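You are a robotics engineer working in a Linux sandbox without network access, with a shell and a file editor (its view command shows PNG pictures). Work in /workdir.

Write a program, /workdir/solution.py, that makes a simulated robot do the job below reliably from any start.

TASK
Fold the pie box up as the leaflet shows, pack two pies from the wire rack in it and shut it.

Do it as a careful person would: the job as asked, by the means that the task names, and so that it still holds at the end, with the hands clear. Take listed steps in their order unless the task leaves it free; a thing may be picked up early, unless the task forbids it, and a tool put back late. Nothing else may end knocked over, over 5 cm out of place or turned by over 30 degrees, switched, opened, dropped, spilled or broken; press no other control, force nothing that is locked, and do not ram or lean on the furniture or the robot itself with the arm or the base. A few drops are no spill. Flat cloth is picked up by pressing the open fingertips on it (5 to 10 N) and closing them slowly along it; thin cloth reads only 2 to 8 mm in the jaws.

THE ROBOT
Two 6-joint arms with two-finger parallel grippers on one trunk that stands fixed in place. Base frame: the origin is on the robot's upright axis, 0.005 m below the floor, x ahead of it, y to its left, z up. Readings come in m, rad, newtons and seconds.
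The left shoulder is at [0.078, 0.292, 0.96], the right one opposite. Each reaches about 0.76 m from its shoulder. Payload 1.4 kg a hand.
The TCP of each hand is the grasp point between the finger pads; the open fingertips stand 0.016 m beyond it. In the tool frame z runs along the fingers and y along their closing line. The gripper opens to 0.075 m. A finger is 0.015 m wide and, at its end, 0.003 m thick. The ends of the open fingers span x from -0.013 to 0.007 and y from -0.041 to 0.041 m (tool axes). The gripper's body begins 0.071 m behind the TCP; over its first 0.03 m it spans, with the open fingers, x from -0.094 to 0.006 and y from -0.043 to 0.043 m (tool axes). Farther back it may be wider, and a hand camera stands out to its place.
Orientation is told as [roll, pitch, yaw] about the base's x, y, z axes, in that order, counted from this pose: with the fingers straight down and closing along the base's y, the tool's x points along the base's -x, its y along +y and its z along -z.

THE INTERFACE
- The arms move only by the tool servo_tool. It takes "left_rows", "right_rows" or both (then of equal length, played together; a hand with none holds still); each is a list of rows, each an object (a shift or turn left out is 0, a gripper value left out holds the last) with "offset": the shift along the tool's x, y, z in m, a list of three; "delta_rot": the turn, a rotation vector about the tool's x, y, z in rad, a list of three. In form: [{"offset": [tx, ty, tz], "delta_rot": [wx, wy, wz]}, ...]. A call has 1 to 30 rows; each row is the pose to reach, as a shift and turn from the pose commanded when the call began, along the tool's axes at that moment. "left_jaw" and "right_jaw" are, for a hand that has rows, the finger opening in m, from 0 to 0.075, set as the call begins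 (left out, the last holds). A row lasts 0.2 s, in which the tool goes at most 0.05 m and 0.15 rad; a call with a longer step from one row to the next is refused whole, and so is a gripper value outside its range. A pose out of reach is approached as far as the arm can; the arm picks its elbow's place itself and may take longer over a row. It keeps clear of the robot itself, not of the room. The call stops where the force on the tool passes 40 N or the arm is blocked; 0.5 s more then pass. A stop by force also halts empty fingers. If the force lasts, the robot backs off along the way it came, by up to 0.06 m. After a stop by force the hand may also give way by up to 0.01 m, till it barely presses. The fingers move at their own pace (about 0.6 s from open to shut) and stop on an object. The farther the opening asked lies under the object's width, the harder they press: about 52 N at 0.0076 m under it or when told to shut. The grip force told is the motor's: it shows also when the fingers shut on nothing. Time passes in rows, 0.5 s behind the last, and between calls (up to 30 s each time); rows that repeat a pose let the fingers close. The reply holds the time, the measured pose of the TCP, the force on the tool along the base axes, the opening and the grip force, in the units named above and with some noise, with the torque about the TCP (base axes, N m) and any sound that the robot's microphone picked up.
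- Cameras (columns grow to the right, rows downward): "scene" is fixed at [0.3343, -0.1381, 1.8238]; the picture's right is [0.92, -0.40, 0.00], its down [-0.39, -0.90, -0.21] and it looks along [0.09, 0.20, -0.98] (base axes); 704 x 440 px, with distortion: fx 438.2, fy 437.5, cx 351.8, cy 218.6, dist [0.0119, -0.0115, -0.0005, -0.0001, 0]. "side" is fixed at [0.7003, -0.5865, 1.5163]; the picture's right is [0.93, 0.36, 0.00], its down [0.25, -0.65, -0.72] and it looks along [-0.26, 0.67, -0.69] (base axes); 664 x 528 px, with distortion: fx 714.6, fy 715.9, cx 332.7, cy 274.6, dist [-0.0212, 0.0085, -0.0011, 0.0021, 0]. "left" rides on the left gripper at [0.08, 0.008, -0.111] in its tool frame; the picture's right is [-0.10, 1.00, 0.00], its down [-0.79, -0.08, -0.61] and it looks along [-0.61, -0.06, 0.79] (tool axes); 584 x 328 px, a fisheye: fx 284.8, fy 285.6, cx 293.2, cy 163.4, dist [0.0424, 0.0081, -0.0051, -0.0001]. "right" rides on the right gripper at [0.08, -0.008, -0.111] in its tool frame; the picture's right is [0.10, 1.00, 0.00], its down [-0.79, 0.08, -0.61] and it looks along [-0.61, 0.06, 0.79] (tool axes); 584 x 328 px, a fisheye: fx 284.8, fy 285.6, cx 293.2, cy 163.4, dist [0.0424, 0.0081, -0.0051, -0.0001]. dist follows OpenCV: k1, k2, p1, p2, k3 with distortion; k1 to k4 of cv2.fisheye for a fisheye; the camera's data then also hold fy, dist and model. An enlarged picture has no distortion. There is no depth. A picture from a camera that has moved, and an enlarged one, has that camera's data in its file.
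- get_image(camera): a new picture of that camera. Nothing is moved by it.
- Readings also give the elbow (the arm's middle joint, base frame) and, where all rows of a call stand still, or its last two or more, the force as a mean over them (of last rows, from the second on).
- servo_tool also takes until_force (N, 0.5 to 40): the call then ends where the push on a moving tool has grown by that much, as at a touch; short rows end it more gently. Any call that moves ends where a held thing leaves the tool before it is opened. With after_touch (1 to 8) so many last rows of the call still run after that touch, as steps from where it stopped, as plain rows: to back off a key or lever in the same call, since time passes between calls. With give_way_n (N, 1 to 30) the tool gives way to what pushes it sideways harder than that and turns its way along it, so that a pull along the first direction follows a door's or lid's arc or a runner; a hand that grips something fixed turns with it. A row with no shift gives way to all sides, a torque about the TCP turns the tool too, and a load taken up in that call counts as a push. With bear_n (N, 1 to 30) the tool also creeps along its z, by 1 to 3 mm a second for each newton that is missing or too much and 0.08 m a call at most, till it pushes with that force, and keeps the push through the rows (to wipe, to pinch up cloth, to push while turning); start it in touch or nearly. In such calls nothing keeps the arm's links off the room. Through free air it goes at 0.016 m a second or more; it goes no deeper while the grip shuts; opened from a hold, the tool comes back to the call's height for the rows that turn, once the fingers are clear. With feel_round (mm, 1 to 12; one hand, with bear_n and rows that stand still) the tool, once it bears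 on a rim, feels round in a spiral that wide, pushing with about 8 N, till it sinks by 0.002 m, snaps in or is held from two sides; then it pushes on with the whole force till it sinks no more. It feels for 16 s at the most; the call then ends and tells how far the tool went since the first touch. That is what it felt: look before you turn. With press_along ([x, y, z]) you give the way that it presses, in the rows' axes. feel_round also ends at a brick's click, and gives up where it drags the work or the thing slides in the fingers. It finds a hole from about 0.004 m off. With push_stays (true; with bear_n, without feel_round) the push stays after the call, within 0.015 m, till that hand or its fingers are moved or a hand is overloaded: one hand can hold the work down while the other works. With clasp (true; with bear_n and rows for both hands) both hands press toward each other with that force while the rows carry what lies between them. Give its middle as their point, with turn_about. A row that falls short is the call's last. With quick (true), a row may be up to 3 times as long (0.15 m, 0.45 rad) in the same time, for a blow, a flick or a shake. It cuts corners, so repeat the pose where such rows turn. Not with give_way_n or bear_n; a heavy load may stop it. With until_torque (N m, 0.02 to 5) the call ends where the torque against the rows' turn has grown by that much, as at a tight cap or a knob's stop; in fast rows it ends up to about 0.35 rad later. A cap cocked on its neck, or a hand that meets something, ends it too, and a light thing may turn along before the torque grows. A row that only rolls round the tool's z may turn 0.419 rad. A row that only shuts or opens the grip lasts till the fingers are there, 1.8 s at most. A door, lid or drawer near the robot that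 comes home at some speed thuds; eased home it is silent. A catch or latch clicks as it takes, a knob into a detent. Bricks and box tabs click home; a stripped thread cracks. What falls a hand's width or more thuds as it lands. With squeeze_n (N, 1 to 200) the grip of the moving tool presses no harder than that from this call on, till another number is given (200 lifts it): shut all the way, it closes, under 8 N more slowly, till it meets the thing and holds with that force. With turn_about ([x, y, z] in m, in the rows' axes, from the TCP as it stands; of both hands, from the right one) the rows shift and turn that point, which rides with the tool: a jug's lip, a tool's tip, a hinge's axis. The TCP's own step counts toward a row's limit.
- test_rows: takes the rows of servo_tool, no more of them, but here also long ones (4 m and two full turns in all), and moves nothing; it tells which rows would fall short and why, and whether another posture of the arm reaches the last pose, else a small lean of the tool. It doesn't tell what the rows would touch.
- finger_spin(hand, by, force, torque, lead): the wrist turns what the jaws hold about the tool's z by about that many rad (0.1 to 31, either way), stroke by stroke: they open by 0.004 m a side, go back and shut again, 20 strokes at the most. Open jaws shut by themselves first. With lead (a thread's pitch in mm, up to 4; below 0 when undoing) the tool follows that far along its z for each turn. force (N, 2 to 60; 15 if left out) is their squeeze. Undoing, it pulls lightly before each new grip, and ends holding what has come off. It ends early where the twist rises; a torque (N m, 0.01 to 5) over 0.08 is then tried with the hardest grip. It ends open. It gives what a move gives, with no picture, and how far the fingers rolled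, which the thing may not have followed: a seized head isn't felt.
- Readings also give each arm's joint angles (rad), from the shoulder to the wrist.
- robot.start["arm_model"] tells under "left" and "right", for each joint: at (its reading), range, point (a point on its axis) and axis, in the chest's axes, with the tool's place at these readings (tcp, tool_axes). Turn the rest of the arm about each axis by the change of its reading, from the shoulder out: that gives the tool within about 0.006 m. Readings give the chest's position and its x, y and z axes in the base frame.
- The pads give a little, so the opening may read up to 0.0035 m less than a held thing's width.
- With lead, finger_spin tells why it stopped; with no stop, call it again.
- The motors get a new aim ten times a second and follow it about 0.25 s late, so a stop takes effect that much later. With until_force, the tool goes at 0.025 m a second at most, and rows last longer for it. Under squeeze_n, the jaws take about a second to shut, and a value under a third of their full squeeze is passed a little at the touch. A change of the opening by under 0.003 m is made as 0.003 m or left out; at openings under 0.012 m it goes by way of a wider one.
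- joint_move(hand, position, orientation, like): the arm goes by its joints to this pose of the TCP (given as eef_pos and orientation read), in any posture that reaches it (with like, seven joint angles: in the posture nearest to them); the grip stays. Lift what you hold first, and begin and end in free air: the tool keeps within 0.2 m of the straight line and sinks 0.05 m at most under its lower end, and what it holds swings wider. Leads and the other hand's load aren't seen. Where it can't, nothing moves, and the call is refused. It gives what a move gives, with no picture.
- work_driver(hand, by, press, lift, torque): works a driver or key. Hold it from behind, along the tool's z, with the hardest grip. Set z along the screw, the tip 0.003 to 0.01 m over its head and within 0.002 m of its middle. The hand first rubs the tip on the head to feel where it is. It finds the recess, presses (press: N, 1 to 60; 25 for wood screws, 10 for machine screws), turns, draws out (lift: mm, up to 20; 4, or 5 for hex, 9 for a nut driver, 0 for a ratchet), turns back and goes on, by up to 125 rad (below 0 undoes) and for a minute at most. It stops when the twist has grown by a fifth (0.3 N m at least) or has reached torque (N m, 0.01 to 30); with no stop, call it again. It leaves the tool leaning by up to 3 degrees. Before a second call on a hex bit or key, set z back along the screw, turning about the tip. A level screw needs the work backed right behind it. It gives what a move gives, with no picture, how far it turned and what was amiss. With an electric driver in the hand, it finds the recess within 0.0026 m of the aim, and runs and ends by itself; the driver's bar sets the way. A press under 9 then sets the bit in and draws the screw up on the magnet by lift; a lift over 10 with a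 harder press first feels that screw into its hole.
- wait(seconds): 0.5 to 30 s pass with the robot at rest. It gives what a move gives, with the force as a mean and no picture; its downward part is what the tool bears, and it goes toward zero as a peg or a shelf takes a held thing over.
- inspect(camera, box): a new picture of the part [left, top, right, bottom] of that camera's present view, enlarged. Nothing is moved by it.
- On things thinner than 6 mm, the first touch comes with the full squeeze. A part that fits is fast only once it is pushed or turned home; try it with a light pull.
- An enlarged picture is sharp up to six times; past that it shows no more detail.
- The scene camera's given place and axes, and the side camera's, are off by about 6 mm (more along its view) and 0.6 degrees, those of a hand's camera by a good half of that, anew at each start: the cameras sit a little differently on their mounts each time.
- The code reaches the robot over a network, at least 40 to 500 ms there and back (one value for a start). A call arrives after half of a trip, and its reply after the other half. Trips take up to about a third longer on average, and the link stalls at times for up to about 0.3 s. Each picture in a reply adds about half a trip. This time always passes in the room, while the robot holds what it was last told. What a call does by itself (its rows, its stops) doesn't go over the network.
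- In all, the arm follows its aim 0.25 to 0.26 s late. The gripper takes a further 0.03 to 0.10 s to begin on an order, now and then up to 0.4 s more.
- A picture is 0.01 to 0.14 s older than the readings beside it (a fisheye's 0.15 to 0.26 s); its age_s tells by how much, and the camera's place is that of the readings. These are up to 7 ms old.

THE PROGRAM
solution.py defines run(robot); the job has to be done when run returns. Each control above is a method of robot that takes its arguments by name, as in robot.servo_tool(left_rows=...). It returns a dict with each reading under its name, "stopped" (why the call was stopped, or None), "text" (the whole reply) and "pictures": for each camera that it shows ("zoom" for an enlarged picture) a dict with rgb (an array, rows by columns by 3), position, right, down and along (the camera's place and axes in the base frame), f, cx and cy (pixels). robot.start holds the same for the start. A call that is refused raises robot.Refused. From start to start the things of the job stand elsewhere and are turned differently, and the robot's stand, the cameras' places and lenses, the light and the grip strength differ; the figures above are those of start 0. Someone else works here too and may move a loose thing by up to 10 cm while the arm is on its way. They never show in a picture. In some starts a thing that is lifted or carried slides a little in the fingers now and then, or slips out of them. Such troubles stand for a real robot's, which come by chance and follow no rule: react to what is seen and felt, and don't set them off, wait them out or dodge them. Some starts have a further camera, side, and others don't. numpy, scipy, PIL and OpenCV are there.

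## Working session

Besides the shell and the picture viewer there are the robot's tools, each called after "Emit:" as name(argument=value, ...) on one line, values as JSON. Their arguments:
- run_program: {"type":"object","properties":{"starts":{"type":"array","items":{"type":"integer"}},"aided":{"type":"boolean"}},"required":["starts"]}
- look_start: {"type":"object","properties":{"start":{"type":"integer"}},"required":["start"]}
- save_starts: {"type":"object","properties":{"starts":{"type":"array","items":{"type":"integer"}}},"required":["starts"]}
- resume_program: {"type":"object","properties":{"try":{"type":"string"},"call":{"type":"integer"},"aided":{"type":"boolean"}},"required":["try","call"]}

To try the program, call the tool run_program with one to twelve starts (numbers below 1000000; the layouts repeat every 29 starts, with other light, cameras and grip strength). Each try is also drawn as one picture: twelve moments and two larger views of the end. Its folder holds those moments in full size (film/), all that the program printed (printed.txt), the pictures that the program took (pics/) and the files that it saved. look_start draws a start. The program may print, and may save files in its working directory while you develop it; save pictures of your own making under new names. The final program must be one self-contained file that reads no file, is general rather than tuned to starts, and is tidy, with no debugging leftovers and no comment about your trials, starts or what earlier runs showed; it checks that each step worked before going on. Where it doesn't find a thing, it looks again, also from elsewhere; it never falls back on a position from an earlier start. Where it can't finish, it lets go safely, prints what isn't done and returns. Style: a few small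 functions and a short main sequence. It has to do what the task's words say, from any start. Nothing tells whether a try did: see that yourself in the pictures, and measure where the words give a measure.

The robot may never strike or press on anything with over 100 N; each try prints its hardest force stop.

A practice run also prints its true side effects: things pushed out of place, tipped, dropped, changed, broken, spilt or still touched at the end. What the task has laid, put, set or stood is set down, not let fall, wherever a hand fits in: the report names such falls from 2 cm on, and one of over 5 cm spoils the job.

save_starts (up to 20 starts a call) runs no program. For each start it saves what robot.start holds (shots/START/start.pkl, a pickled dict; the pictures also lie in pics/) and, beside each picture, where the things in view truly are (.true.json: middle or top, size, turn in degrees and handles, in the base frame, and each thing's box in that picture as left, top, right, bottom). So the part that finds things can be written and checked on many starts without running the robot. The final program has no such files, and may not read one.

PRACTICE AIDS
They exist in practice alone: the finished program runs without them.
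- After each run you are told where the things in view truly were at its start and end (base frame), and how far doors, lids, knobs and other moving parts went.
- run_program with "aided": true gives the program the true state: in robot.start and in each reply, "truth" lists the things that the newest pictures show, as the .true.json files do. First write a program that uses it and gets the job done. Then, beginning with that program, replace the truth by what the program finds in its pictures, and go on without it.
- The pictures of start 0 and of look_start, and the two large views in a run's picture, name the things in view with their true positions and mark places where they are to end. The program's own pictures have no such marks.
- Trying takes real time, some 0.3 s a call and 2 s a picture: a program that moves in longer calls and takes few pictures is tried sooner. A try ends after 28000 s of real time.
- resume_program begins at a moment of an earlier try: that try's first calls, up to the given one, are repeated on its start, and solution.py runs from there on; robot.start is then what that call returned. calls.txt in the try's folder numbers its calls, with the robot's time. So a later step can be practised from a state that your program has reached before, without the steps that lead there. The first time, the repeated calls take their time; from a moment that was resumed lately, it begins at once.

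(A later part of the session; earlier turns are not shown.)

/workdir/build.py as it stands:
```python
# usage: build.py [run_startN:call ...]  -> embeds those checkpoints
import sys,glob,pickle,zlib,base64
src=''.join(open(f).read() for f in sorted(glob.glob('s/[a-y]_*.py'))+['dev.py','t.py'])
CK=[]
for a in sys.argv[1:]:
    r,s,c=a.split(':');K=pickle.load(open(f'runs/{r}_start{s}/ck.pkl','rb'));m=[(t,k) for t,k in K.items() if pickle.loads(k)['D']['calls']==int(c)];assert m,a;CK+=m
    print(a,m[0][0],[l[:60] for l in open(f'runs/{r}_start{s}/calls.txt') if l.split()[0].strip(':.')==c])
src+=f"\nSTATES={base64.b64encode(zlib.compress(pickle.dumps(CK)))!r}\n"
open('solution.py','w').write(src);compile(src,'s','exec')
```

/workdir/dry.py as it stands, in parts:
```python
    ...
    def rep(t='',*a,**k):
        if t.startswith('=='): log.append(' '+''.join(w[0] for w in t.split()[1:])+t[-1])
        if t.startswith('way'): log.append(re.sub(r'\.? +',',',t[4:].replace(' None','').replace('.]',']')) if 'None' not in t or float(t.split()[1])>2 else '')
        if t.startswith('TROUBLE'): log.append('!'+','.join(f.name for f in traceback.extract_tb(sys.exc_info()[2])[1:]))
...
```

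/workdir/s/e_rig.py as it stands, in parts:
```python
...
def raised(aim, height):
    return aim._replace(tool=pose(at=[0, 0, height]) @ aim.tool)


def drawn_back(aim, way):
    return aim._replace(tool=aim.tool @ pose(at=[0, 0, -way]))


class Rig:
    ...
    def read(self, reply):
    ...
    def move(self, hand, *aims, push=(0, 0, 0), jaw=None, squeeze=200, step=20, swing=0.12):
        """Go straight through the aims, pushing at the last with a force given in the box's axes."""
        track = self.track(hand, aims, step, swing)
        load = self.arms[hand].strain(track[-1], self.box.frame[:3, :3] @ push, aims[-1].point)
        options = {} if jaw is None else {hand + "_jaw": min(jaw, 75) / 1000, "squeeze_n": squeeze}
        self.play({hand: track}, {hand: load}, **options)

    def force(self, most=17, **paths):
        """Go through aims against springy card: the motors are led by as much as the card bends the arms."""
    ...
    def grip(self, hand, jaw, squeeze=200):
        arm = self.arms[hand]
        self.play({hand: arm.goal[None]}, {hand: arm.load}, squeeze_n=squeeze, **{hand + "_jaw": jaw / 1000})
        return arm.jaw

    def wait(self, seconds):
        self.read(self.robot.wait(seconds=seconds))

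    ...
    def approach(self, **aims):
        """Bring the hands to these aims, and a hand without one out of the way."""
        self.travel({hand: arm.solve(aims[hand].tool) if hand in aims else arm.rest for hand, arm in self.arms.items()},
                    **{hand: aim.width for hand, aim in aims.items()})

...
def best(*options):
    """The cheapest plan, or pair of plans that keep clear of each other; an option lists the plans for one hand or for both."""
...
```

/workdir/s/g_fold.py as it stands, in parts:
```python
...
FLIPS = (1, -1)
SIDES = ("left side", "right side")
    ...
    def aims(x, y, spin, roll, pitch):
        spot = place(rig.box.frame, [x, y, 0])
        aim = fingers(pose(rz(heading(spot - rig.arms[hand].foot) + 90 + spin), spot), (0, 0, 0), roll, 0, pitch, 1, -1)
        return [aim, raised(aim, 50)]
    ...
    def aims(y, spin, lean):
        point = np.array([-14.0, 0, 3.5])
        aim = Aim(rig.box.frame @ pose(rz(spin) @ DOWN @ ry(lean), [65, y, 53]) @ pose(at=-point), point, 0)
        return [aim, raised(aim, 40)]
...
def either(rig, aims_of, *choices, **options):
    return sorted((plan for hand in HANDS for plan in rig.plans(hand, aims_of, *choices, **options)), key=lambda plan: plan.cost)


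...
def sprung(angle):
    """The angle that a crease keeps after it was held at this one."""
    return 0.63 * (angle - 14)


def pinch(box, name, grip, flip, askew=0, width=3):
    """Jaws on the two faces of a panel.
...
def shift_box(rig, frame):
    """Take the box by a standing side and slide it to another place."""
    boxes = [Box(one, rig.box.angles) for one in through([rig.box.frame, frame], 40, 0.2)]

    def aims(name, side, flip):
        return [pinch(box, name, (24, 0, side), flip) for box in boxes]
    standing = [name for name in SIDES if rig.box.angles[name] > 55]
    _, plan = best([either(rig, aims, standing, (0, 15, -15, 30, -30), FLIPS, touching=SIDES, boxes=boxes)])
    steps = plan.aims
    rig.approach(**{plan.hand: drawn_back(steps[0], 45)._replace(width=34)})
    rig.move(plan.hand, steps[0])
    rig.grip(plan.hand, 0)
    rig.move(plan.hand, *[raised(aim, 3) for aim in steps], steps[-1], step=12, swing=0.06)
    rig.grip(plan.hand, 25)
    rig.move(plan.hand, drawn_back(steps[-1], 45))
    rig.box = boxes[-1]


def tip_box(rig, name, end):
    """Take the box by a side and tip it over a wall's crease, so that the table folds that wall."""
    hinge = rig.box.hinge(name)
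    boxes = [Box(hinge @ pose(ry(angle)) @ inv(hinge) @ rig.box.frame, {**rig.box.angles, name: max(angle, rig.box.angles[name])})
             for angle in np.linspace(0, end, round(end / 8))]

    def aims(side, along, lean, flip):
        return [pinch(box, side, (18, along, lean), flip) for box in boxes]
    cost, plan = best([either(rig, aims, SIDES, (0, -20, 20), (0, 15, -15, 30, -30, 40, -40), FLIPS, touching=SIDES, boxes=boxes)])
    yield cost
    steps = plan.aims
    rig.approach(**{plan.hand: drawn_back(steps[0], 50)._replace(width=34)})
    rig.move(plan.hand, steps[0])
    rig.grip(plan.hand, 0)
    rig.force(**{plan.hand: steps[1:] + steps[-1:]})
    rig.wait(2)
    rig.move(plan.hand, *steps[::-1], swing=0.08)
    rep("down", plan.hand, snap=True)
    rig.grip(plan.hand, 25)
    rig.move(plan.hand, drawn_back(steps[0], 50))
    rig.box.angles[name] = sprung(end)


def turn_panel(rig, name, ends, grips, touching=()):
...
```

```bash
cd /workdir && python3 - <<'E'
s=open('s/g_fold.py').read()
old=s[s.index('    def aims(side, along, lean, flip):'):s.index('    rig.box.angles[name] = sprung(end)')]
new='''    def aims(side, along, lean, flip):
        steps = [pinch(box, side, (18, along, lean), flip) for box in boxes]
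        return [drawn_back(steps[0], 50)._replace(width=34), *steps]
    cost, plan = best([either(rig, aims, SIDES, (0, -20, 20), (0, 15, -15, 30, -30, 40, -40), FLIPS,
                              touching=SIDES, boxes=boxes[:1] + boxes)])
    yield cost
    back, *steps = plan.aims
    rig.approach(**{plan.hand: back})
    rig.move(plan.hand, steps[0])
    rig.grip(plan.hand, 0)
    rig.force(**{plan.hand: steps[1:] + steps[-1:]})
    rig.wait(2)
    rig.move(plan.hand, *steps[::-1], swing=0.08)
    rep("down", plan.hand, snap=True)
    rig.grip(plan.hand, 25)
    rig.move(plan.hand, back)
'''
s=s.replace(old,new)
old=s[s.index('    def aims(name, side, flip):'):s.index('    rig.box = boxes[-1]')]
new='''    def aims(name, side, flip):
        steps = [pinch(box, name, (24, 0, side), flip) for box in boxes]
        return [drawn_back(steps[0], 45)._replace(width=34), *steps, drawn_back(steps[-1], 45)]
    standing = [name for name in SIDES if rig.box.angles[name] > 55]
    _, plan = best([either(rig, aims, standing, (0, 15, -15, 30, -30), FLIPS,
                           touching=SIDES, boxes=boxes[:1] + boxes + boxes[-1:])])
    back, *steps, away = plan.aims
    rig.approach(**{plan.hand: back})
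    rig.move(plan.hand, steps[0])
    rig.grip(plan.hand, 0)
    rig.move(plan.hand, *[raised(aim, 3) for aim in steps], steps[-1], step=12, swing=0.06)
    rig.grip(plan.hand, 25)
    rig.move(plan.hand, away)
'''
s=s.replace(old,new)
open('s/g_fold.py','w').write(s)
E
python3 build.py; (python3 dry.py "[3,0,4,6,8,9,10,11,13,14,16,17,18,19,20,21,22,23,24,26,28]" > dry.out 2>&1 &)
```

```text
(no output)
```

Emit:
run_program(starts=[1,3,5,12], aided=true)

```text
start 1: the program ran to its end; ended at 1533 s after 717 calls; force stops 1, the hardest at 40 N; side effects: pie box flap is still touched; picture: runs/059_start1/film.png
truly, at the start (base frame, m): pie box middle [0.352, 0.151, 0.725], turned 23.0 degrees; pie middle [0.383, -0.16, 0.751], turned -173.0 degrees; pie box inside top [0.351, 0.152, 0.726], turned 23.0 degrees; pie middle [0.471, -0.155, 0.751], turned -180.0 degrees; wire rack middle [0.427, -0.157, 0.73], turned 93.0 degrees; pie box inner wall middle [0.41, 0.01, 0.725], turned to -0.0 degrees (shut 90.0, open 0.0); pie box wall top middle [0.399, 0.036, 0.725], turned to -0.0 degrees (shut 90.0, open 0.0); pie box left front ear middle [0.289, 0.022, 0.725], turned to -0.0 degrees (shut 90.0, open 0.0); pie box back wall middle [0.315, 0.238, 0.725], turned to -0.0 degrees (shut 90.0, open 0.0); pie box left back ear middle [0.217, 0.197, 0.725], turned to 0.0 degrees (shut 90.0, open 0.0); pie box left side middle [0.253, 0.109, 0.725], turned to 0.0 degrees (shut 90.0, open 0.0); pie box front wall middle [0.388, 0.063, 0.725], turned to -0.0 degrees (shut 90.0, open 0.0); pie box lid middle [0.281, 0.321, 0.725], turned to 0.0 degrees (shut 90.0, open 0.0); pie box left lid wing middle [0.191, 0.287, 0.725], turned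 to 0.0 degrees (shut 90.0, open 0.0); pie box right back ear middle [0.415, 0.279, 0.725], turned to 0.0 degrees (shut 90.0, open 0.0); pie box right side middle [0.451, 0.192, 0.725], turned to -0.0 degrees (shut 90.0, open 0.0)
truly, at the end (base frame, m): pie box middle [0.403, 0.091, 0.728], turned 17.0 degrees; pie middle [0.383, -0.16, 0.751], turned -173.0 degrees; pie box inside top [0.403, 0.092, 0.73], turned 17.0 degrees; pie middle [0.471, -0.155, 0.751], turned -180.0 degrees; pie box right back ear middle [0.434, 0.17, 0.751], turned to 90.6 degrees (shut 90.0, open 0.0); pie box back wall middle [0.375, 0.18, 0.733], turned to 20.5 degrees (shut 90.0, open 0.0); pie box right lid wing middle [0.436, 0.291, 0.764], turned to 42.1 degrees (shut 90.0, open 0.0); pie box left back ear middle [0.333, 0.137, 0.751], turned to 92.2 degrees (shut 90.0, open 0.0); pie box right side middle [0.481, 0.116, 0.754], turned to 90.0 degrees (shut 90.0, open 0.0); pie box left side middle [0.325, 0.067, 0.754], turned to 89.3 degrees (shut 90.0, open 0.0); pie box inner wall middle [0.422, 0.032, 0.757], turned to 88.8 degrees (shut 90.0, open 0.0); pie box front wall middle [0.424, 0.026, 0.757], turned to 89.4 degrees (shut 90.0, open 0.0); pie box wall top middle [0.422, 0.03, 0.782], turned to 90.4 degrees (shut 90.0, open 0.0); pie box lid middle [0.349, 0.263, 0.751], turned to -8.6 degrees (shut 90.0, open 0.0); pie box lid flap middle [0.324, 0.343, 0.756], turned to -24.5 degrees (shut 90.0, open 0.0); pie box left front ear middle [0.373, 0.013, 0.757], turned to 89.6 degrees (shut 90.0, open 0.0)
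truly, parts that move: pie box inner wall turns from 90 (shut) to 0 (open) degrees: -0 at the start, -0.1 to 106.6 on the way, 88.8 at the end; pie box wall top turns from 90 (shut) to 0 (open) degrees: -0 at the start, -0.1 to 98.6 on the way, 90.4 at the end; pie box left front ear turns from 90 (shut) to 0 (open) degrees: -0 at the start, -11.9 to 159.6 on the way, 89.6 at the end; pie box back wall turns from 90 (shut) to 0 (open) degrees: -0 at the start, -2.4 to 85 on the way, 20.5 at the end; pie box left back ear turns from 90 (shut) to 0 (open) degrees: 0 at the start, -11.9 to 160 on the way, 92.2 at the end; pie box left side turns from 90 (shut) to 0 (open) degrees: 0 at the start, 0 to 140.3 on the way, 89.3 at the end; pie box front wall turns from 90 (shut) to 0 (open) degrees: -0 at the start, -1.5 to 92.2 on the way, 89.4 at the end; pie box lid turns from 90 (shut) to 0 (open) degrees: 0 at the start, -12.4 to 3.5 on the way, -8.6 at the end

start 3: the program ran to its end; ended at 1284 s after 668 calls; force stops 0; side effects: pie box is still touched; picture: runs/059_start3/film.png
truly, at the start (base frame, m): pie box middle [0.512, 0.124, 0.738], turned 9.0 degrees; pie middle [0.514, -0.124, 0.764], turned -16.0 degrees; pie box inside top [0.511, 0.126, 0.74], turned 9.0 degrees; pie middle [0.431, -0.094, 0.764], turned -23.0 degrees; wire rack middle [0.473, -0.109, 0.744], turned -110.0 degrees; pie box left front ear middle [0.421, 0.014, 0.738], turned to -0.0 degrees (shut 90.0, open 0.0); pie box lid flap middle [0.47, 0.39, 0.738], turned to 0.0 degrees (shut 90.0, open 0.0); pie box inner wall middle [0.535, -0.026, 0.738], turned to -0.0 degrees (shut 90.0, open 0.0); pie box wall top middle [0.531, 0.002, 0.738],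 turned to -0.0 degrees (shut 90.0, open 0.0); pie box left lid wing middle [0.388, 0.294, 0.738], turned to 0.0 degrees (shut 90.0, open 0.0); pie box front wall middle [0.526, 0.031, 0.738], turned to -0.0 degrees (shut 90.0, open 0.0); pie box left side middle [0.406, 0.108, 0.738], turned to 0.0 degrees (shut 90.0, open 0.0); pie box lid middle [0.483, 0.306, 0.738], turned to -0.0 degrees (shut 90.0, open 0.0); napkin middle [0.565, -0.378, 0.758], its own corners [[0.513, -0.403, 0.739], [0.582, -0.467, 0.743], [0.627, -0.429, 0.741], [0.557, -0.25, 0.739]], 28% lying open; pie box right lid wing middle [0.578, 0.324, 0.738], turned to 0.0 degrees (shut 90.0, open 0.0); pie box left back ear middle [0.391, 0.201, 0.738], turned to 0.0 degrees (shut 90.0, open 0.0)
truly, at the end (base frame, m): pie box middle [0.448, 0.178, 0.738], turned 8.0 degrees; pie middle [0.514, -0.124, 0.764], turned -16.0 degrees; pie box inside top [0.448, 0.179, 0.74], turned 8.0 degrees; pie middle [0.431, -0.094, 0.764], turned -23.0 degrees; pie box inner wall middle [0.457, 0.116, 0.764], turned to 88.9 degrees (shut 90.0, open 0.0); pie box lid middle [0.424, 0.349, 0.788], turned to -1.8 degrees (shut 90.0, open 0.0); pie box lid flap middle [0.413, 0.426, 0.819], turned to -15.7 degrees (shut 90.0, open 0.0); pie box front wall middle [0.458, 0.109, 0.764], turned to 89.4 degrees (shut 90.0, open 0.0); pie box left lid wing middle [0.344, 0.332, 0.806], turned to 75.8 degrees (shut 90.0, open 0.0); pie box wall top middle [0.457, 0.112, 0.789], turned to 90.3 degrees (shut 90.0, open 0.0); pie box left front ear middle [0.406, 0.105, 0.764], turned to 89.6 degrees (shut 90.0, open 0.0); pie box left side middle [0.367, 0.166, 0.764], turned to 89.6 degrees (shut 90.0, open 0.0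); pie box right front ear middle [0.509, 0.12, 0.764], turned to 89.6 degrees (shut 90.0, open 0.0); pie box right side middle [0.529, 0.189, 0.764], turned to 89.5 degrees (shut 90.0, open 0.0); pie box left back ear middle [0.387, 0.234, 0.764], turned to 92.2 degrees (shut 90.0, open 0.0); pie box right back ear middle [0.492, 0.25, 0.764], turned to 90.9 degrees (shut 90.0, open 0.0)
truly, parts that move: pie box left front ear turns from 90 (shut) to 0 (open) degrees: -0 at the start, -13.9 to 159.7 on the way, 89.6 at the end; pie box lid flap turns from 90 (shut) to 0 (open) degrees: 0 at the start, -35.8 to 0 on the way, -15.7 at the end; pie box inner wall turns from 90 (shut) to 0 (open) degrees: -0 at the start, -0 to 107.3 on the way, 88.9 at the end; pie box wall top turns from 90 (shut) to 0 (open) degrees: -0 at the start, -0.1 to 98.2 on the way, 90.3 at the end; pie box left lid wing turns from 90 (shut) to 0 (open) degrees: 0 at the start, 0 to 138.4 on the way, 75.8 at the end; pie box front wall turns from 90 (shut) to 0 (open) degrees: -0 at the start, -1.8 to 91.8 on the way, 89.4 at the end; pie box left side turns from 90 (shut) to 0 (open) degrees: 0 at the start, 0 to 141.3 on the way, 89.6 at the end; pie box lid turns from 90 (shut) to 0 (open) degrees: -0 at the start, -1.8 to 4.9 on the way, -1.8 at the end

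start 5: the program ran to its end; ended at 1403 s after 813 calls; force stops 0; side effects: none; picture: runs/059_start5/film.png
truly, at the start (base frame, m): pie box middle [0.43, 0.155, 0.727], turned 32.0 degrees; pie middle [0.702, -0.115, 0.755], turned 11.0 degrees; pie box inside top [0.43, 0.156, 0.729], turned 32.0 degrees; pie middle [0.614, -0.125, 0.754], turned 4.0 degrees; pie box back wall middle [0.38, 0.235, 0.727], turned to -0.0 degrees (shut 90.0, open 0.0); pie box left back ear middle [0.29, 0.178, 0.727], turned to 0.0 degrees (shut 90.0, open 0.0); pie box lid middle [0.333, 0.311, 0.727], turned to 0.0 degrees (shut 90.0, open 0.0); pie box left lid wing middle [0.25, 0.263, 0.727], turned to 0.0 degrees (shut 90.0, open 0.0); pie box left side middle [0.339, 0.098, 0.727], turned to 0.0 degrees (shut 90.0, open 0.0); pie box right back ear middle [0.471, 0.291, 0.727], turned to 0.0 degrees (shut 90.0, open 0.0); pie box right lid wing middle [0.413, 0.365, 0.727], turned to 0.0 degrees (shut 90.0, open 0.0); pie box lid flap middle [0.288, 0.383, 0.727], turned to 0.0 degrees (shut 90.0, open 0.0); pie box right side middle [0.521, 0.211, 0.727], turned to -0.0 degrees (shut 90.0, open 0.0); pie box front wall middle [0.481, 0.074, 0.727], turned to -0.0 degrees (shut 90.0, open 0.0); pie box left front ear middle [0.39, 0.017, 0.727], turned to -0.0 degrees (shut 90.0, open 0.0); pie box wall top middle [0.496, 0.05, 0.727], turned to -0.0 degrees (shut 90.0, open 0.0)
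truly, at the end (base frame, m): pie box middle [0.336, -0.19, 0.066], turned -176.0 degrees; pie middle [0.702, -0.115, 0.755], turned 11.0 degrees; pie box inside top [0.335, -0.189, 0.064], turned -176.0 degrees; pie middle [0.614, -0.125, 0.754], turned 4.0 degrees; teal t-shirt middle [0.057, 0.653, 0.749], its own corners (two of the hem, then the upper outer ends) [[0.006, 0.577, 0.727], [0.098, 0.583, 0.741], [0.158, 0.627, 0.737], [-0.038, 0.702, 0.727]], the middle of its top edge [0.157, 0.703, 0.74], 24% lying open
truly, parts that move: pie box back wall turns from 90 (shut) to 0 (open) degrees: -0 at the start, -30.4 to 2.6 on the way, -12.2 at the end; pie box left back ear turns from 90 (shut) to 0 (open) degrees: 0 at the start, -14.6 to 160.6 on the way, 92.3 at the end; pie box lid turns from 90 (shut) to 0 (open) degrees: 0 at the start, 0 to 13.8 on the way, 10.2 at the end; pie box left lid wing turns from 90 (shut) to 0 (open) degrees: 0 at the start, 0 to 0.2 on the way, 0.2 at the end; pie box left side turns from 90 (shut) to 0 (open) degrees: 0 at the start, 0 to 141.6 on the way, 84 at the end; pie box right back ear turns from 90 (shut) to 0 (open) degrees: 0 at the start, -14.8 to 158.4 on the way, 80.4 at the end; pie box right lid wing turns from 90 (shut) to 0 (open) degrees: 0 at the start, -2.1 to 26.7 on the way, 18.7 at the end; pie box lid flap turns from 90 (shut) to 0 (open) degrees: 0 at the start, 0 to 1.4 on the way, 1.4 at the end

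start 12: the program ran to its end; ended at 1037 s after 591 calls; force stops 0; side effects: pie box is still touched; pie box left dust is still touched; pie box lid is still touched; pie box flap is still touched; pie box left side is still touched; pie box does not stay where it was left; picture: runs/059_start12/film.png
truly, at the start (base frame, m): pie box middle [0.376, 0.159, 0.727], turned 4.0 degrees; pie middle [0.391, -0.166, 0.755], turned -136.0 degrees; pie box inside top [0.376, 0.16, 0.729], turned 4.0 degrees; pie middle [0.458, -0.11, 0.754], turned -143.0 degrees; wire rack middle [0.425, -0.138, 0.734], turned 130.0 degrees; pie box left side middle [0.269, 0.152, 0.727], turned to 0.0 degrees (shut 90.0, open 0.0); pie box inner wall middle [0.386, 0.007, 0.727], turned to -0.0 degrees (shut 90.0, open 0.0); pie box left back ear middle [0.263, 0.246, 0.727], turned to 0.0 degrees (shut 90.0, open 0.0); pie box wall top middle [0.384, 0.035, 0.727], turned to -0.0 degrees (shut 90.0, open 0.0); pie box left front ear middle [0.275, 0.057, 0.727], turned to -0.0 degrees (shut 90.0, open 0.0); pie box back wall middle [0.37, 0.253, 0.727], turned to -0.0 degrees (shut 90.0, open 0.0); pie box front wall middle [0.382, 0.064, 0.727], turned to -0.0 degrees (shut 90.0, open 0.0); pie box left lid wing middle [0.268, 0.339, 0.727], turned to 0.0 degrees (shut 90.0, open 0.0); pie box right side middle [0.483, 0.165, 0.727], turned to -0.0 degrees (shut 90.0, open 0.0); pie box lid middle [0.364, 0.342, 0.727], turned to -0.0 degrees (shut 90.0, open 0.0); pie box right back ear middle [0.477, 0.259, 0.727], turned to 0.0 degrees (shut 90.0, open 0.0)
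truly, at the end (base frame, m): pie box middle [0.389, 0.202, 0.747], turned 14.0 degrees; pie middle [0.391, -0.166, 0.755], turned -136.0 degrees; pie box inside top [0.389, 0.203, 0.749], turned 14.0 degrees; pie middle [0.458, -0.11, 0.754], turned -143.0 degrees; pie box left lid wing middle [0.3, 0.358, 0.82], turned to 127.2 degrees (shut 90.0, open 0.0); pie box inner wall middle [0.411, 0.143, 0.772], turned to 88.6 degrees (shut 90.0, open 0.0); pie box front wall middle [0.412, 0.136, 0.772], turned to 89.4 degrees (shut 90.0, open 0.0); pie box wall top middle [0.418, 0.141, 0.797], turned to 90.6 degrees (shut 90.0, open 0.0); pie box left front ear middle [0.362, 0.127, 0.785], turned to 89.6 degrees (shut 90.0, open 0.0); pie box lid middle [0.357, 0.375, 0.789], turned to -6.6 degrees (shut 90.0, open 0.0); pie box right front ear middle [0.46, 0.152, 0.759], turned to 89.6 degrees (shut 90.0, open 0.0); pie box left side middle [0.319, 0.184, 0.792], turned to 89.2 degrees (shut 90.0, open 0.0); pie box lid flap middle [0.342, 0.455, 0.809], turned to -19.2 degrees (shut 90.0, open 0.0); pie box right side middle [0.472, 0.222, 0.752], turned to 90.3 degrees (shut 90.0, open 0.0); pie box left back ear middle [0.33, 0.254, 0.786], turned to 91.3 degrees (shut 90.0, open 0.0); pie box right back ear middle [0.429, 0.28, 0.759], turned to 89.5 degrees (shut 90.0, open 0.0)
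truly, parts that move: pie box left side turns from 90 (shut) to 0 (open) degrees: 0 at the start, 0 to 141.6 on the way, 89.2 at the end; pie box inner wall turns from 90 (shut) to 0 (open) degrees: -0 at the start, -0 to 108.1 on the way, 88.6 at the end; pie box left back ear turns from 90 (shut) to 0 (open) degrees: 0 at the start, -14.6 to 160.1 on the way, 91.3 at the end; pie box wall top turns from 90 (shut) to 0 (open) degrees: -0 at the start, -0.1 to 97.1 on the way, 90.6 at the end; pie box left front ear turns from 90 (shut) to 0 (open) degrees: -0 at the start, -14.7 to 160.3 on the way, 89.6 at the end; pie box back wall turns from 90 (shut) to 0 (open) degrees: -0 at the start, -4.4 to 84.4 on the way, 36.5 at the end; pie box front wall turns from 90 (shut) to 0 (open) degrees: -0 at the start, -1.2 to 92.9 on the way, 89.4 at the end; pie box left lid wing turns from 90 (shut) to 0 (open) degrees: 0 at the start, 0 to 127.2 on the way, 127.2 at the end
```

```bash
cd /workdir; cat dry.out; cut -c1-170 runs/059_start1/log.txt | grep -v '^force\|^over'
```

```text
3 t42 br-0: lse1.1,[445,184,-81.12] rfer1.6,[445,218,-85] iwl1.7,[445,184,-85] bwl0.5,[445,150,-85] ps1.1,[445,116,-85]
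0 t105 br40: lfer0.6,[405,218,-65] lwg1.2,[385,150,-85] rwg2.2,[385,116,-75] fp1.7,[385,150,-85]
4 t95 br-2: lse0.8,[,385,184,-107.48] rfer1.8,[405,184,-85] rwg0.5,[385,150,-85]
6 t71 br33: lse0.6,[405,116,-70.35] lwg1.2,[385,150,-85]
8 t50 br8: lse1.3,[385,150,-95.22] bwl1.0,[385,184,-85] lwg0.4,[385,150,-85]
9 t42 br-4: rwg0.9,[385,150,-85]
10 t83 br45: rfer!turn_panel,move,track bwl1.8,[365,116,-85] rwg2.4,[385,82,-75] fp1.7,[385,150,-85] ld104.7
11 t46 br-3: lse0.8,[385,150,-95.69] rwg0.5,[385,150,-85]
13 t100 br40: lse0.4,[385,150,-82.35] rwg1.4,[385,150,-75] rwg0.2,[385,150,-75]
14 t71 br14: lse0.4,[385,150,-79.5]
16 t65 br47: rfer1.7,[385,184,-75] ps0.8,[385,184,-95] ld7.0
17 t53 br7: fp1.5,[405,150,-85]
18 t66 br40: rfer1.6,[385,150,-65] lwg1.2,[385,116,-85] rwg1.6,[365,150,-75]
19 t41 br35: lse0.6,[345,184,-80.07] bwl1.0,[385,150,-85]
20 t46 br8: lse0.8,[,405,218,-112.84] rfer1.8,[385,184,-75]
21 t79 br39: rwg0.1,[385,150,-85]
22 t36 br3: lwg1.2,[385,150,-85]
23 t40 br-12: lse1.5,[445,184,-76.86] rfer1.8,[425,184,-95] rwg0.8,[425,150,-85]
24 t121 br53: lfer0.4,[385,150,-85] rwg2.5,[385,150,-65] fp1.7,[385,150,-85] rk1.8,[365,184,-75] ps75.7,[345,184,-75] ldinf!shut_lid,best ldinf!shut_lid,best ldinf!shut_lid,best ldinf!shut_lid,best FAIL:lid
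26 t110 br44: lwg1.3,[385,116,-85] lwg1.5,[365,116,-85] rwg3.8,[365,116,-65] fp1.8,[385,150,-85] ld878521.6
28 t61 br-13: fp1.5,[405,150,-85]
calibrated 0.46 0.96
rack 0.57
look t339 c148 [0 0 0] -0/0 |
== left side
way -1.3 None
plan 0.21 [l, 0.21, 0, -1]
lifted c155 [0 -1 0] -0/0 |LS31 |e[0 5 0] w64 P[1 -4 -20]
look t376 c165 [0 2 0] 0/0 |LS10
== left side
way -0.8 None
plan 0.66 [l, 0.66, 0, -1]
bent c173 [1 -1 0] -0/0 |LS60 |e[0 1 -1] w46 P[0 -1 -7]
look t418 c183 [0 3 0] 0/0 |LS28
== left side
way -1.0 None
plan 0.51 [l, 0.51, 0, -1]
bent c191 [0 -3 0] -0/0 |LS90 |e[-1 1 4] w32 P[0 -2 -9]
look t457 c201 [0 3 1] 1/0 |LS49
== left side
way -1.1 None
plan 0.39 [l, 0.39, 0, -1]
bent c209 [3 10 0] -0/0 |LS116 |e[2 8 5] w15 P[1 -4 -11]
look t498 c219 [3 -2 0] 0/0 |LS66
== left side
way -1.4 None
plan 0.13 [l, 0.13, 0, -1]
look t548 c245 [-1 4 0] 1/0 |LS83 LF0 LB0
== right side
way -1.4 None
plan 0.08 [l, 0.08, 0, 1]
lifted c252 [1 3 0] 0/0 |RS11 |e[-2 -12 -7] w32 P[-1 4 -19]
look t587 c262 [1 5 0] 0/0 |
== right side
way -1.2 None
plan 0.30 [l, 0.3, 0, 1]
bent c270 [0 2 0] 0/0 |RS64 |e[0 2 1] w44 P[0 0 -8]
look t629 c280 [0 -1 0] 0/0 |RS32
== right side
way -1.2 None
plan 0.30 [l, 0.3, 0, 1]
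bent c288 [1 1 0] -2/0 |RS113 |e[3 5 6] w20 P[0 1 -8]
NOTE c289 ['stopped in row 6 (left hand): the held thing left the tool; the commanded pose is now the measured one']
look t675 c301 [1 4 0] 0/0 |RS64
== right side
way -1.4 None
plan 0.14 [l, 0.14, 0, 1]
look t724 c327 [-1 -18 0] -2/0 |RS78
== right side
way -1.4 None
plan 0.14 [l, 0.14, 0, 1]
look t772 c353 [0 -5 0] -0/0 |RS86 RB-8 RF-8
== left front ear
way -0.9 None
plan 0.64 [r, 0.41, 160, 43, -5.0, -90.0, -1, 25, l, 0.18, -200, 35, -45, -18, 0]
ready c359 [0 0 0] 0/0 | |e[-1 0 1] w54 P[0 0 0]
shut c361 [0 0 1] 0/0 |LF25 |e[-1 0 0] w2 P[0 0 0]
turned c365 [0 0 1] 0/1 | |e[0 1 0] w2 P[1 -1 0]
look t829 c377 [0 0 0] 0/0 |LF92
== right front ear
way 0.5 None
plan 2.03 [r, 1.87, 105, 43, 5.0, 60.0, -1, 25, l, 0.13, -200, 35, 45, 0, 0]
ready c384 [0 0 0] -0/0 | |e[2 -2 2] w54 P[0 1 -1]
shut c386 [0 0 1] -0/0 |BW-0 RF17 |e[4 0 -3] w2 P[0 0 0]
turned c390 [0 0 1] 0/0 | |e[1 -3 -2] w2 P[1 1 1]
look t883 c402 [0 0 0] -0/0 |RF58
== right front ear
way -0.0 None
plan 1.47 [l, 0.29, 160, 43, 5.0, 90.0, -1, 0, r, 0.34, 160, 35, 0, 35, 15]
ready c409 [0 0 1] 0/0 | |e[1 1 3] w34 P[0 0 -1]
shut c411 [0 0 1] 0/0 | |e[-1 0 1] w2 P[0 0 0]
turned c415 [0 0 0] 0/0 | |e[-1 0 1] w2 P[0 1 -1]
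look t941 c428 [0 -1 0] -0/0 |RF92
== left back ear
way 0.5 [385 150 -85]
look t972 c443 [0 -1 0] 1/0 |
plan 0.48 [l, 0.23, 160, 43, 5.0, 90.0, 1, 0, r, 0.18, 160, 35, 0, 18, 15]
ready c450 [0 0 0] -0/0 | |e[0 -1 0] w34 P[0 0 0]
shut c452 [0 0 2] -0/0 | |e[-1 0 1] w2 P[1 1 -2]
turned c456 [0 0 2] -0/0 | |e[-1 0 0] w2 P[0 0 -1]
look t1028 c468 [0 0 1] -0/0 |LB92
== right back ear
way -1.0 None
plan 0.52 [l, 0.29, 160, 43, -5.0, -90.0, 1, 0, r, 0.1, 160, 0, -90, 18, 0]
ready c474 [0 0 1] 0/0 | |e[0 1 2] w34 P[0 0 -1]
shut c476 [0 2 0] -1/0 |RS83 RB0 |e[-1 -1 1] w2 P[0 0 0]
turned c480 [1 0 0] 0/0 | |e[-1 -1 1] w3 P[2 0 -2]
look t1083 c492 [1 0 1] 0/0 |RB92
== front wall
way -1.5 None
plan 0.01 [l, 0.01, left side, 20, -30, -1]
down c505 [1 0 1] 0/0 |FW26 WT1 |e[1 -1 0] w2 P[0 0 0]
look t1129 c515 [1 -1 0] 0/0 |
== inner wall
way 0.4 None
plan 1.89 [r, 0.06, 10, -1, l, 0.75, -45, 0, -90, 18, 30]
pinch c551 [0 0 0] -0/0 |LS88 RS88 LF90 WT74 IW107 |e[-3 -2 2] w9 P[0 0 -1]
look t1203 c561 [0 0 0] 0/0 |WT79 IW100
== tabs
way -1.5 None
plan 0.00 [l, 0.0, 0, 1]
NOTE c566 ['heard: click, click']
tab c567 [0 0 0] -0/0 |WT90 IW89 |e[-1 -1 -3] w0 P[0 0 -22]
tab c572 [0 0 0] -0/0 | |e[1 -1 -4] w0 P[0 0 -22]
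look t1239 c581 [0 0 0] 0/0 |
== back wall
way 0.7 None
plan 2.24 [l, 2.24, right side, 0, -15, 1]
down c597 [0 3 0] 0/0 |BW37 |e[0 2 1] w2 P[0 0 0]
look t1294 c607 [0 3 0] 0/0 |
== left wing
way 0.0 None
plan 1.50 [l, 1.38, 160, 31, -5.0, -100.0, 1, 45, r, 0.12, 0, 0, -45, 18, 15]
ready c614 [14 2 0] -0/0 |BW28 |e[-14 13 1] w70 P[10 -3 -5]
shut c616 [22 6 0] -1/0 |BW32 FL-6 |e[-18 9 -10] w12 P[10 -2 -2]
turned c620 [25 7 0] -1/0 | |e[1 0 -1] w0 P[-1 0 1]
look t1349 c632 [25 7 0] -2/0 |
== left wing
way -0.4 None
plan 1.06 [l, 0.96, 160, 31, -5.0, -90.0, 1, 45, r, 0.1, 30, 0, 0, 0, 15]
ready c639 [2 1 0] -1/0 |LID-5 |e[-12 9 1] w70 P[8 -1 -3]
shut c641 [9 4 0] -2/0 |LW42 FL-23 |e[-11 3 -5] w3 P[6 0 -1]
turned c647 [14 3 0] 5/0 | |e[2 -6 -2] w7 P[2 10 4]
NOTE c648 ['stopped in row 13 (left hand): the held thing left the tool; the commanded pose is now the measured one']
look t1412 c662 [14 8 0] -1/0 |BW26 LID-2 LW80 FL-16
== left wing
way -1.3 None
plan 0.16 [l, 0.07, 160, 31, -5.0, -90.0, 1, 0, r, 0.09, 30, 0, 0, 0, 15]
ready c668 [1 0 0] 0/0 |LID-8 FL-32 |e[-9 2 0] w34 P[6 1 -2]
shut c670 [4 2 0] -1/0 |LID-5 |e[-7 2 -4] w2 P[4 0 0]
turned c676 [-1 17 1] 10/1 | |e[2 -3 -2] w6 P[-6 11 5]
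look t1465 c688 [2 20 0] 3/0 |BW20 LW89 FL-17
== right wing
way 2.5 [405 116 -75]
look t1503 c703 [2 0 0] 0/0 |LID-2
plan 1.98 [l, 1.89, 160, 31, 5.0, 90.0, -1, 25, r, 0.1, -30, 0, -90, 18, 0]
ready c710 [0 0 0] 0/0 | |e[-10 9 17] w53 P[5 4 -4]
shut c712 [1 0 0] 3/0 |BW25 LID-8 RW14 |e[-10 -1 3] w4 P[8 4 -2]
NOTE c713 ['stopped in row 15 (right hand): the force on the tool passed its limit at 40 N (the readings are from after the stop); the commanded pose is now the measured 
TROUBLE stopped in row 15 (right hand): the force on the tool passed its limit at 40 N (the readings are from after the stop); the commanded pose is now the measured one 
EXC Refused('row 1 steps farther than a row can; nothing moved') [('run', 1456), ('main', 1462), ('job', 1368), ('attempt', 1347), ('let_go', 570), ('play', 512), ('send'
END [('234 -95 23', 0), ('256 -9 23', 0)] LS89 RS90 LF90 LB92 RB91 FW89 WT90 IW89 BW20 LID-9 LW89 FL-24 RW42 RF90
```

```bash
cd /workdir && cat > lg.sh <<'E'
# usage: lg.sh RUN START [from-regex]
f=runs/$1_start$2/log.txt
awk -v p="${3:-.}" '$0~p{f=1} f' $f | grep -v '^force\|^over\|^way.*None' | sed 's/ \[0 0 0\] -\?0\/0 |/ |/; s/-0\//0\//; s/| |/|/; s/the commanded pose is now the measured.*//; s/\.0,/,/g' | cut -c1-${W:-150} | awk '/^==/{printf "\n%s ",$0;next}{printf "%s; ",$0}'; echo
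E
sh lg.sh 059 3; sh lg.sh 059 5
```

```text
calibrated 0.68 0.97; rack 0.81; look t304 c150 |; 
== left side plan 0.13 [l, 0.13, 0, -1]; lifted c157 [1 -1 0] 0/0 |LS9 |e[2 6 -7] w37 P[1 -3 -18]; look t338 c167 [1 -3 0] 0/0 |; 
== left side way 1.5 [445.  184.  -81.4]; dragged c174 [-58 -42 0] 2/0 |e[-4 -2 1] w0 P[-2 -3 -11]; look t367 c184 [11 14 0] 2/0 |; dragged c191 [-11 -14 0] 1/0 |e[-3 -5 0] w0 P[-2 -4 -10]; look t395 c201 [1 0 0] 1/0 |; plan 1.83 [l, 1.83, 20, -1]; bent c209 [0 -1 0] 0/0 |LS62 |e[-1 -2 1] w43 P[1 0 -8]; look t435 c219 [0 2 0] 1/0 |LS28; 
== left side plan 1.85 [l, 1.85, 20, -1]; bent c227 [7 23 0] -1/0 |LS119 |e[4 18 3] w11 P[2 -4 -11]; look t474 c237 [3 -1 0] 0/0 |LS67; 
== left side plan 0.88 [l, 0.88, 10, -1]; look t518 c263 [0 1 0] 0/0 |LS83 LF0 LB0; 
== right side plan 0.09 [l, 0.09, 0, 1]; lifted c270 [0 2 0] 0/0 |RS11 |e[0 -17 -9] w26 P[-1 3 -20]; look t555 c280 [0 3 0] 0/0 |; 
== right side plan 0.39 [l, 0.39, 0, 1]; bent c288 |RS64 |e[1 2 3] w43 P[-1 0 -8]; look t595 c298 [0 -4 0] -1/0 |RS33; 
== right side plan 0.27 [l, 0.27, 0, 1]; bent c306 [0 -3 0] -3/0 |RS118 |e[4 1 5] w16 P[-1 4 -10]; look t633 c316 [1 3 0] -1/0 |RS66; 
== right side plan 0.10 [l, 0.1, 0, 1]; look t679 c342 [-1 -8 0] -1/0 |RS82 RF0 RB0; 
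== right side plan 0.10 [l, 0.1, 0, 1]; look t723 c368 [0 -6 0] -1/0 |RS86 RF-6 RB-6; 
== left front ear plan 0.70 [r, 0.65, 160, 43, -5, -110, -1, 45, l, 0.04, -200, 0, 0, 0, 0]; ready c374 |e[-3 -1 1] w70 P[0 0 0]; shut c376 [0 0 1] 0/0 |LF46 |e[-3 -1 2] w2 P[0 0 0]; turned c380 |e[2 0 1] w2 P[-1 1 -2]; look t776 c392 |LF92; 
== right front ear way 1.2 [445 218 -95]; look t808 c407 [1 0 0] 0/0 |; plan 1.24 [l, 0.36, 160, 43, 5, 90, -1, 0, r, 0.32, 160, -35, 90, -35, 0]; ready c414 |e[-1 0 3] w34 P[0 0 -1]; shut c416 [0 1 0] 0/0 |RF-0 |e[-1 -3 1] w2 P[0 0 0]; turned c420 |e[-1 -1 0] w2 P[0 0 -1]; look t860 c432 [0 1 0] 0/0 |RF92; 
== left back ear plan 0.33 [l, 0.14, 160, 43, 5, 90, 1, 0, r, 0.11, 160, 0, -45, 18, 0]; ready c438 |e[-1 0 0] w34 P[0 0 0]; shut c440 |e[0 -1 0] w2 P[0 0 0]; turned c444 [0 0 1] 0/0 |e[0 0 0] w2 P[0 0 -1]; look t909 c456 |LS81 LB93; 
== right back ear plan 0.41 [l, 0.16, 160, 43, -5, -90, 1, 0, r, 0.08, 160, 0, -90, 18, 0]; ready c462 |e[-1 -1 2] w34 P[0 0 0]; shut c464 |RB-0 |e[-1 -4 1] w2 P[0 0 0]; turned c468 |e[0 -1 0] w2 P[1 0 -1]; look t958 c480 |RB92; 
== front wall plan 0.01 [l, 0.01, left side, 0, -15, -1]; down c493 [1 -2 0] 0/0 |FW27 |e[0 -3 -1] w2 P[0 0 0]; look t1000 c503 [1 -2 0] 0/0 |; 
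== inner wall way 1.5 [445 184 -95]; look t1028 c518 [0 -3 0] 0/0 |; plan 1.49 [r, 0.48, 30, -1, l, 0.64, -45, 0, 45, -35, 0]; pinch c558 [0 1 0] 0/0 |LS88 WT73 IW107 |e[-1 -1 3] w8 P[0 0 -1]; look t1098 c568 |LB94 WT79 IW100; 
== tabs plan 0.00 [l, 0, 0, 1]; NOTE c573 ['heard: click, click']; tab c574 |WT90 IW89 |e[-1 -3 -3] w0 P[0 0 -23]; tab c579 |e[3 -3 -3] w0 P[0 0 -23]; look t1130 c588 |; 
== back wall plan 0.62 [l, 0.62, left side, 20, 15, 1]; down c605 [0 -1 1] -1/0 |LID0 BW35 |e[-2 -1 1] w2 P[0 0 -1]; look t1182 c615 [0 -1 0] -1/0 |; 
== left wing plan 1.89 [l, 1.64, 105, 31, -5, -70, 1, 0, r, 0.23, 0, 0, -45, 18, 30]; ready c621 |e[-3 0 -2] w34 P[0 0 0]; shut c623 |LID2 BW32 |e[-1 0 -1] w2 P[0 0 0]; turned c627 [1 0 0] 0/0 |e[-1 -2 0] w2 P[0 1 0]; look t1229 c639 [0 1 0] 0/0 |FL-14 LW57 BW35; 
== left wing way 0.7 [445 184 -85]; look t1257 c654 [3 -1 0] -1/0 |; plan 0.68 [l, 0.44, 160, 31, -5, -80, 1, 0, r, 0.23, 0, 0, -45, 18, 30]; ready c660 |BW31 |e[-4 1 0] w34 P[1 0 -1]; shut c662 [1 1 0] -1/0 |e[-3 1 0] w2 P[1 0 -1]; NOTE c664 ['left hand out of reach, approached as far as the arm can: row 2 (row 2: joint 6 at its end (1 is at the shoulder); short by 0.006 m and 0.; TROUBLE a move fell short c664 [2 5 0] 4/0 |LID5 FL-34 LW138 |e[3 -11 -1] w6 P[-3 5 2] |e[8 3 -3] w0 P[-1 0 -16]; NOTE c666 ['left hand out of reach, approached as far as the arm can: row 1 (row 1: joint 6 at its end (1 is at the shoulder); short by 0.007 m and 0.; EXC Refused('row 1 steps farther than a row can; nothing moved') [('run', 1456), ('main', 1462), ('job', 1368), ('attempt', 1347), ('let_go', 570), ('; END [('309 23 26', 0), ('267 -55 26', 0)] LS90 LF90 LB92 FW89 WT90 IW89 LID-2 FL-16 LW76 RW0 RS90 RF90 RB91 BW32; 
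calibrated 0.56 0.95; rack 0.73; look t277 c152 |; 
== left side plan 0.06 [l, 0.06, 0, -1]; lifted c159 [0 -2 0] 0/0 |LS8 |e[2 7 -5] w47 P[1 -3 -18]; look t307 c169 [1 -4 0] 0/0 |; 
== left side plan 0.24 [l, 0.24, 0, -1]; bent c177 [0 -1 0] 0/0 |LS60 |e[0 -2 0] w46 P[0 0 -8]; look t341 c187 [1 4 0] 0/0 |LS29; 
== left side plan 0.25 [l, 0.25, 0, -1]; bent c195 [5 8 0] -1/0 |LS115 |e[5 7 4] w16 P[1 -3 -10]; look t374 c205 [2 0 0] 0/0 |LS64; 
== left side plan 0.09 [l, 0.09, 0, -1]; look t412 c231 [-1 6 0] 1/0 |LS81 LF-0 LB-0; 
== left side plan 0.09 [l, 0.09, 0, -1]; look t452 c257 [0 2 0] 0/0 |LS84 LF0 LB1; 
== right side plan 0.06 [l, 0.06, 0, 1]; lifted c264 |RS6 |e[-1 -11 -6] w56 P[-1 4 -19]; look t482 c274 [0 1 0] 0/0 |; 
== right side plan 0.06 [l, 0.06, 0, 1]; lifted c281 [0 -4 0] 0/0 |RS9 |e[0 -11 -7] w47 P[-1 3 -18]; look t513 c291 [0 -3 0] 0/0 |; 
== right side plan 0.20 [l, 0.2, 0, 1]; bent c299 [0 -1 0] 0/0 |RS59 |e[-1 -1 -1] w46 P[0 2 -8]; look t548 c309 [1 -4 0] -1/0 |RS29; 
== right side plan 0.20 [l, 0.2, 0, 1]; bent c317 [-1 3 0] -3/0 |RS127 |e[1 -9 -10] w5 P[0 4 -6]; look t579 c327 [0 3 0] -1/0 |RS72; 
== right side plan 0.09 [l, 0.09, 0, 1]; look t619 c353 [-1 -4 0] 0/0 |RS82 RB0 RF0; 
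== left front ear plan 0.36 [r, 0.25, 160, 43, -5, -100, -1, 0, l, 0.1, -200, 35, 0, 0, 0]; ready c359 |e[-2 -1 2] w34 P[0 0 0]; shut c361 |e[-1 -1 0] w2 P[0 0 0]; turned c365 |e[1 2 1] w2 P[0 -1 0]; look t666 c377 |LF92; 
== right front ear way 1.4 [385 150 -75]; look t691 c392 [2 6 0] 1/0 |; plan 1.47 [l, 0.42, 160, 43, 5, 90, -1, 25, r, 0.35, 160, -35, -90, 35, 0]; ready c399 [-1 1 0] 0/0 |e[1 0 -1] w54 P[-1 0 1]; shut c401 [-1 2 0] 0/0 |RF25 |e[0 2 -3] w2 P[0 0 1]; turned c405 [0 12 2] -3/2 |e[3 4 0] w2 P[-1 0 1]; look t741 c418 [1 12 0] -4/0 |FW-0 RF89 IW-0; 
== left back ear plan 0.49 [l, 0.22, 160, 43, 5, 90, 1, 0, r, 0.12, 160, 0, 0, 18, 15]; ready c425 |e[1 1 -2] w34 P[-2 -1 5]; shut c427 |e[0 1 0] w2 P[0 0 0]; turned c431 |e[-1 0 0] w2 P[0 0 0]; look t789 c443 |LB93; 
== right back ear plan 0.37 [l, 0.15, 160, 43, -5, -90, 1, 0, r, 0.1, 160, 0, -45, 18, 0]; ready c449 |e[-2 3 2] w34 P[0 0 -1]; shut c451 |e[-2 0 1] w2 P[0 0 -1]; turned c455 |e[0 -1 0] w2 P[0 1 -1]; look t834 c467 |RB92; 
== front wall plan 0.01 [l, 0.01, left side, 20, -30, -1]; down c480 [1 2 0] 0/0 |FW27 |e[1 1 1] w2 P[0 0 0]; look t870 c490 [1 2 0] 0/0 |; 
== inner wall plan 1.71 [r, 0.26, 30, -1, l, 0.78, -32, 35, 0, -18, 15]; pinch c530 |WT22 IW54 |e[4 3 4] w36 P[-1 0 -1]; look t927 c540 [145 -123 178] 0/37 |FW23 WT11 RW-2 IW12; 
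== inner wall plan 2.19 [r, 0.05, -10, -1, l, 0.66, -45, 35, -90, 18, 0]; TROUBLE the card is jammed c553 [109 -7 27] 11/30 |LF104 WT-19 BW-16 LID9 RW19 RF101 IW9 |e[-3 -3 -6] w0 P[-1 -2 -18] |e[10 13 0] w33 P[-19 0 -1]; NOTE c557 ['heard: thud']; look t962 c564 [175 -18 -660] -8/165 |LF92 FW69 WT-4 BW-12 RF90 IW23; 
== inner wall way 1.5 [385 150 -85]; look t996 c581 [335 -80 -660] -1/165 |; look t1028 c598 [334 -81 -661] -1/166 |; look t1060 c615 [334 -81 -661] -1/166 |; look t1093 c632 [333 -81 -661] -1/166 |; look t1126 c649 [333 -82 -661] -1/166 |; plan 20.94 [r, 0.09, -10, -1, l, 20.49, -45, 0, -90, 18, 30]; pinch c677 [0 0 -661] 0/166 |e[0 -2 0] w0 P[0 0 1]; look t1179 c687 [0 0 -661] 0/166 |; 
== inner wall way 1.5 [385 150 -85]; look t1212 c704 [333 -82 -661] -1/166 |; look t1245 c721 [333 -82 -661] -1/166 |; look t1278 c738 [333 -83 -662] -1/166 |; look t1311 c755 [333 -83 -662] -1/166 |; look t1344 c772 [333 -83 -662] -1/166 |; plan 20.94 [r, 0.08, -10, -1, l, 20.49, -45, 0, -90, 18, 30]; pinch c800 [0 0 -662] 0/166 |e[-1 1 0] w0 P[0 0 0]; look t1396 c810 [0 0 -662] 0/166 |; EXC Trouble('inner wall') [('run', 1456), ('main', 1462), ('job', 1364), ('attempt', 1353)]; END [('-49 370 689', 1), ('-45 282 688', 1)] LS84 RS83 LF92 LB92 RB80 FW69 WT-4 BW-12 LID10 FL1 LW0 RW19 RF90 IW23; 
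```

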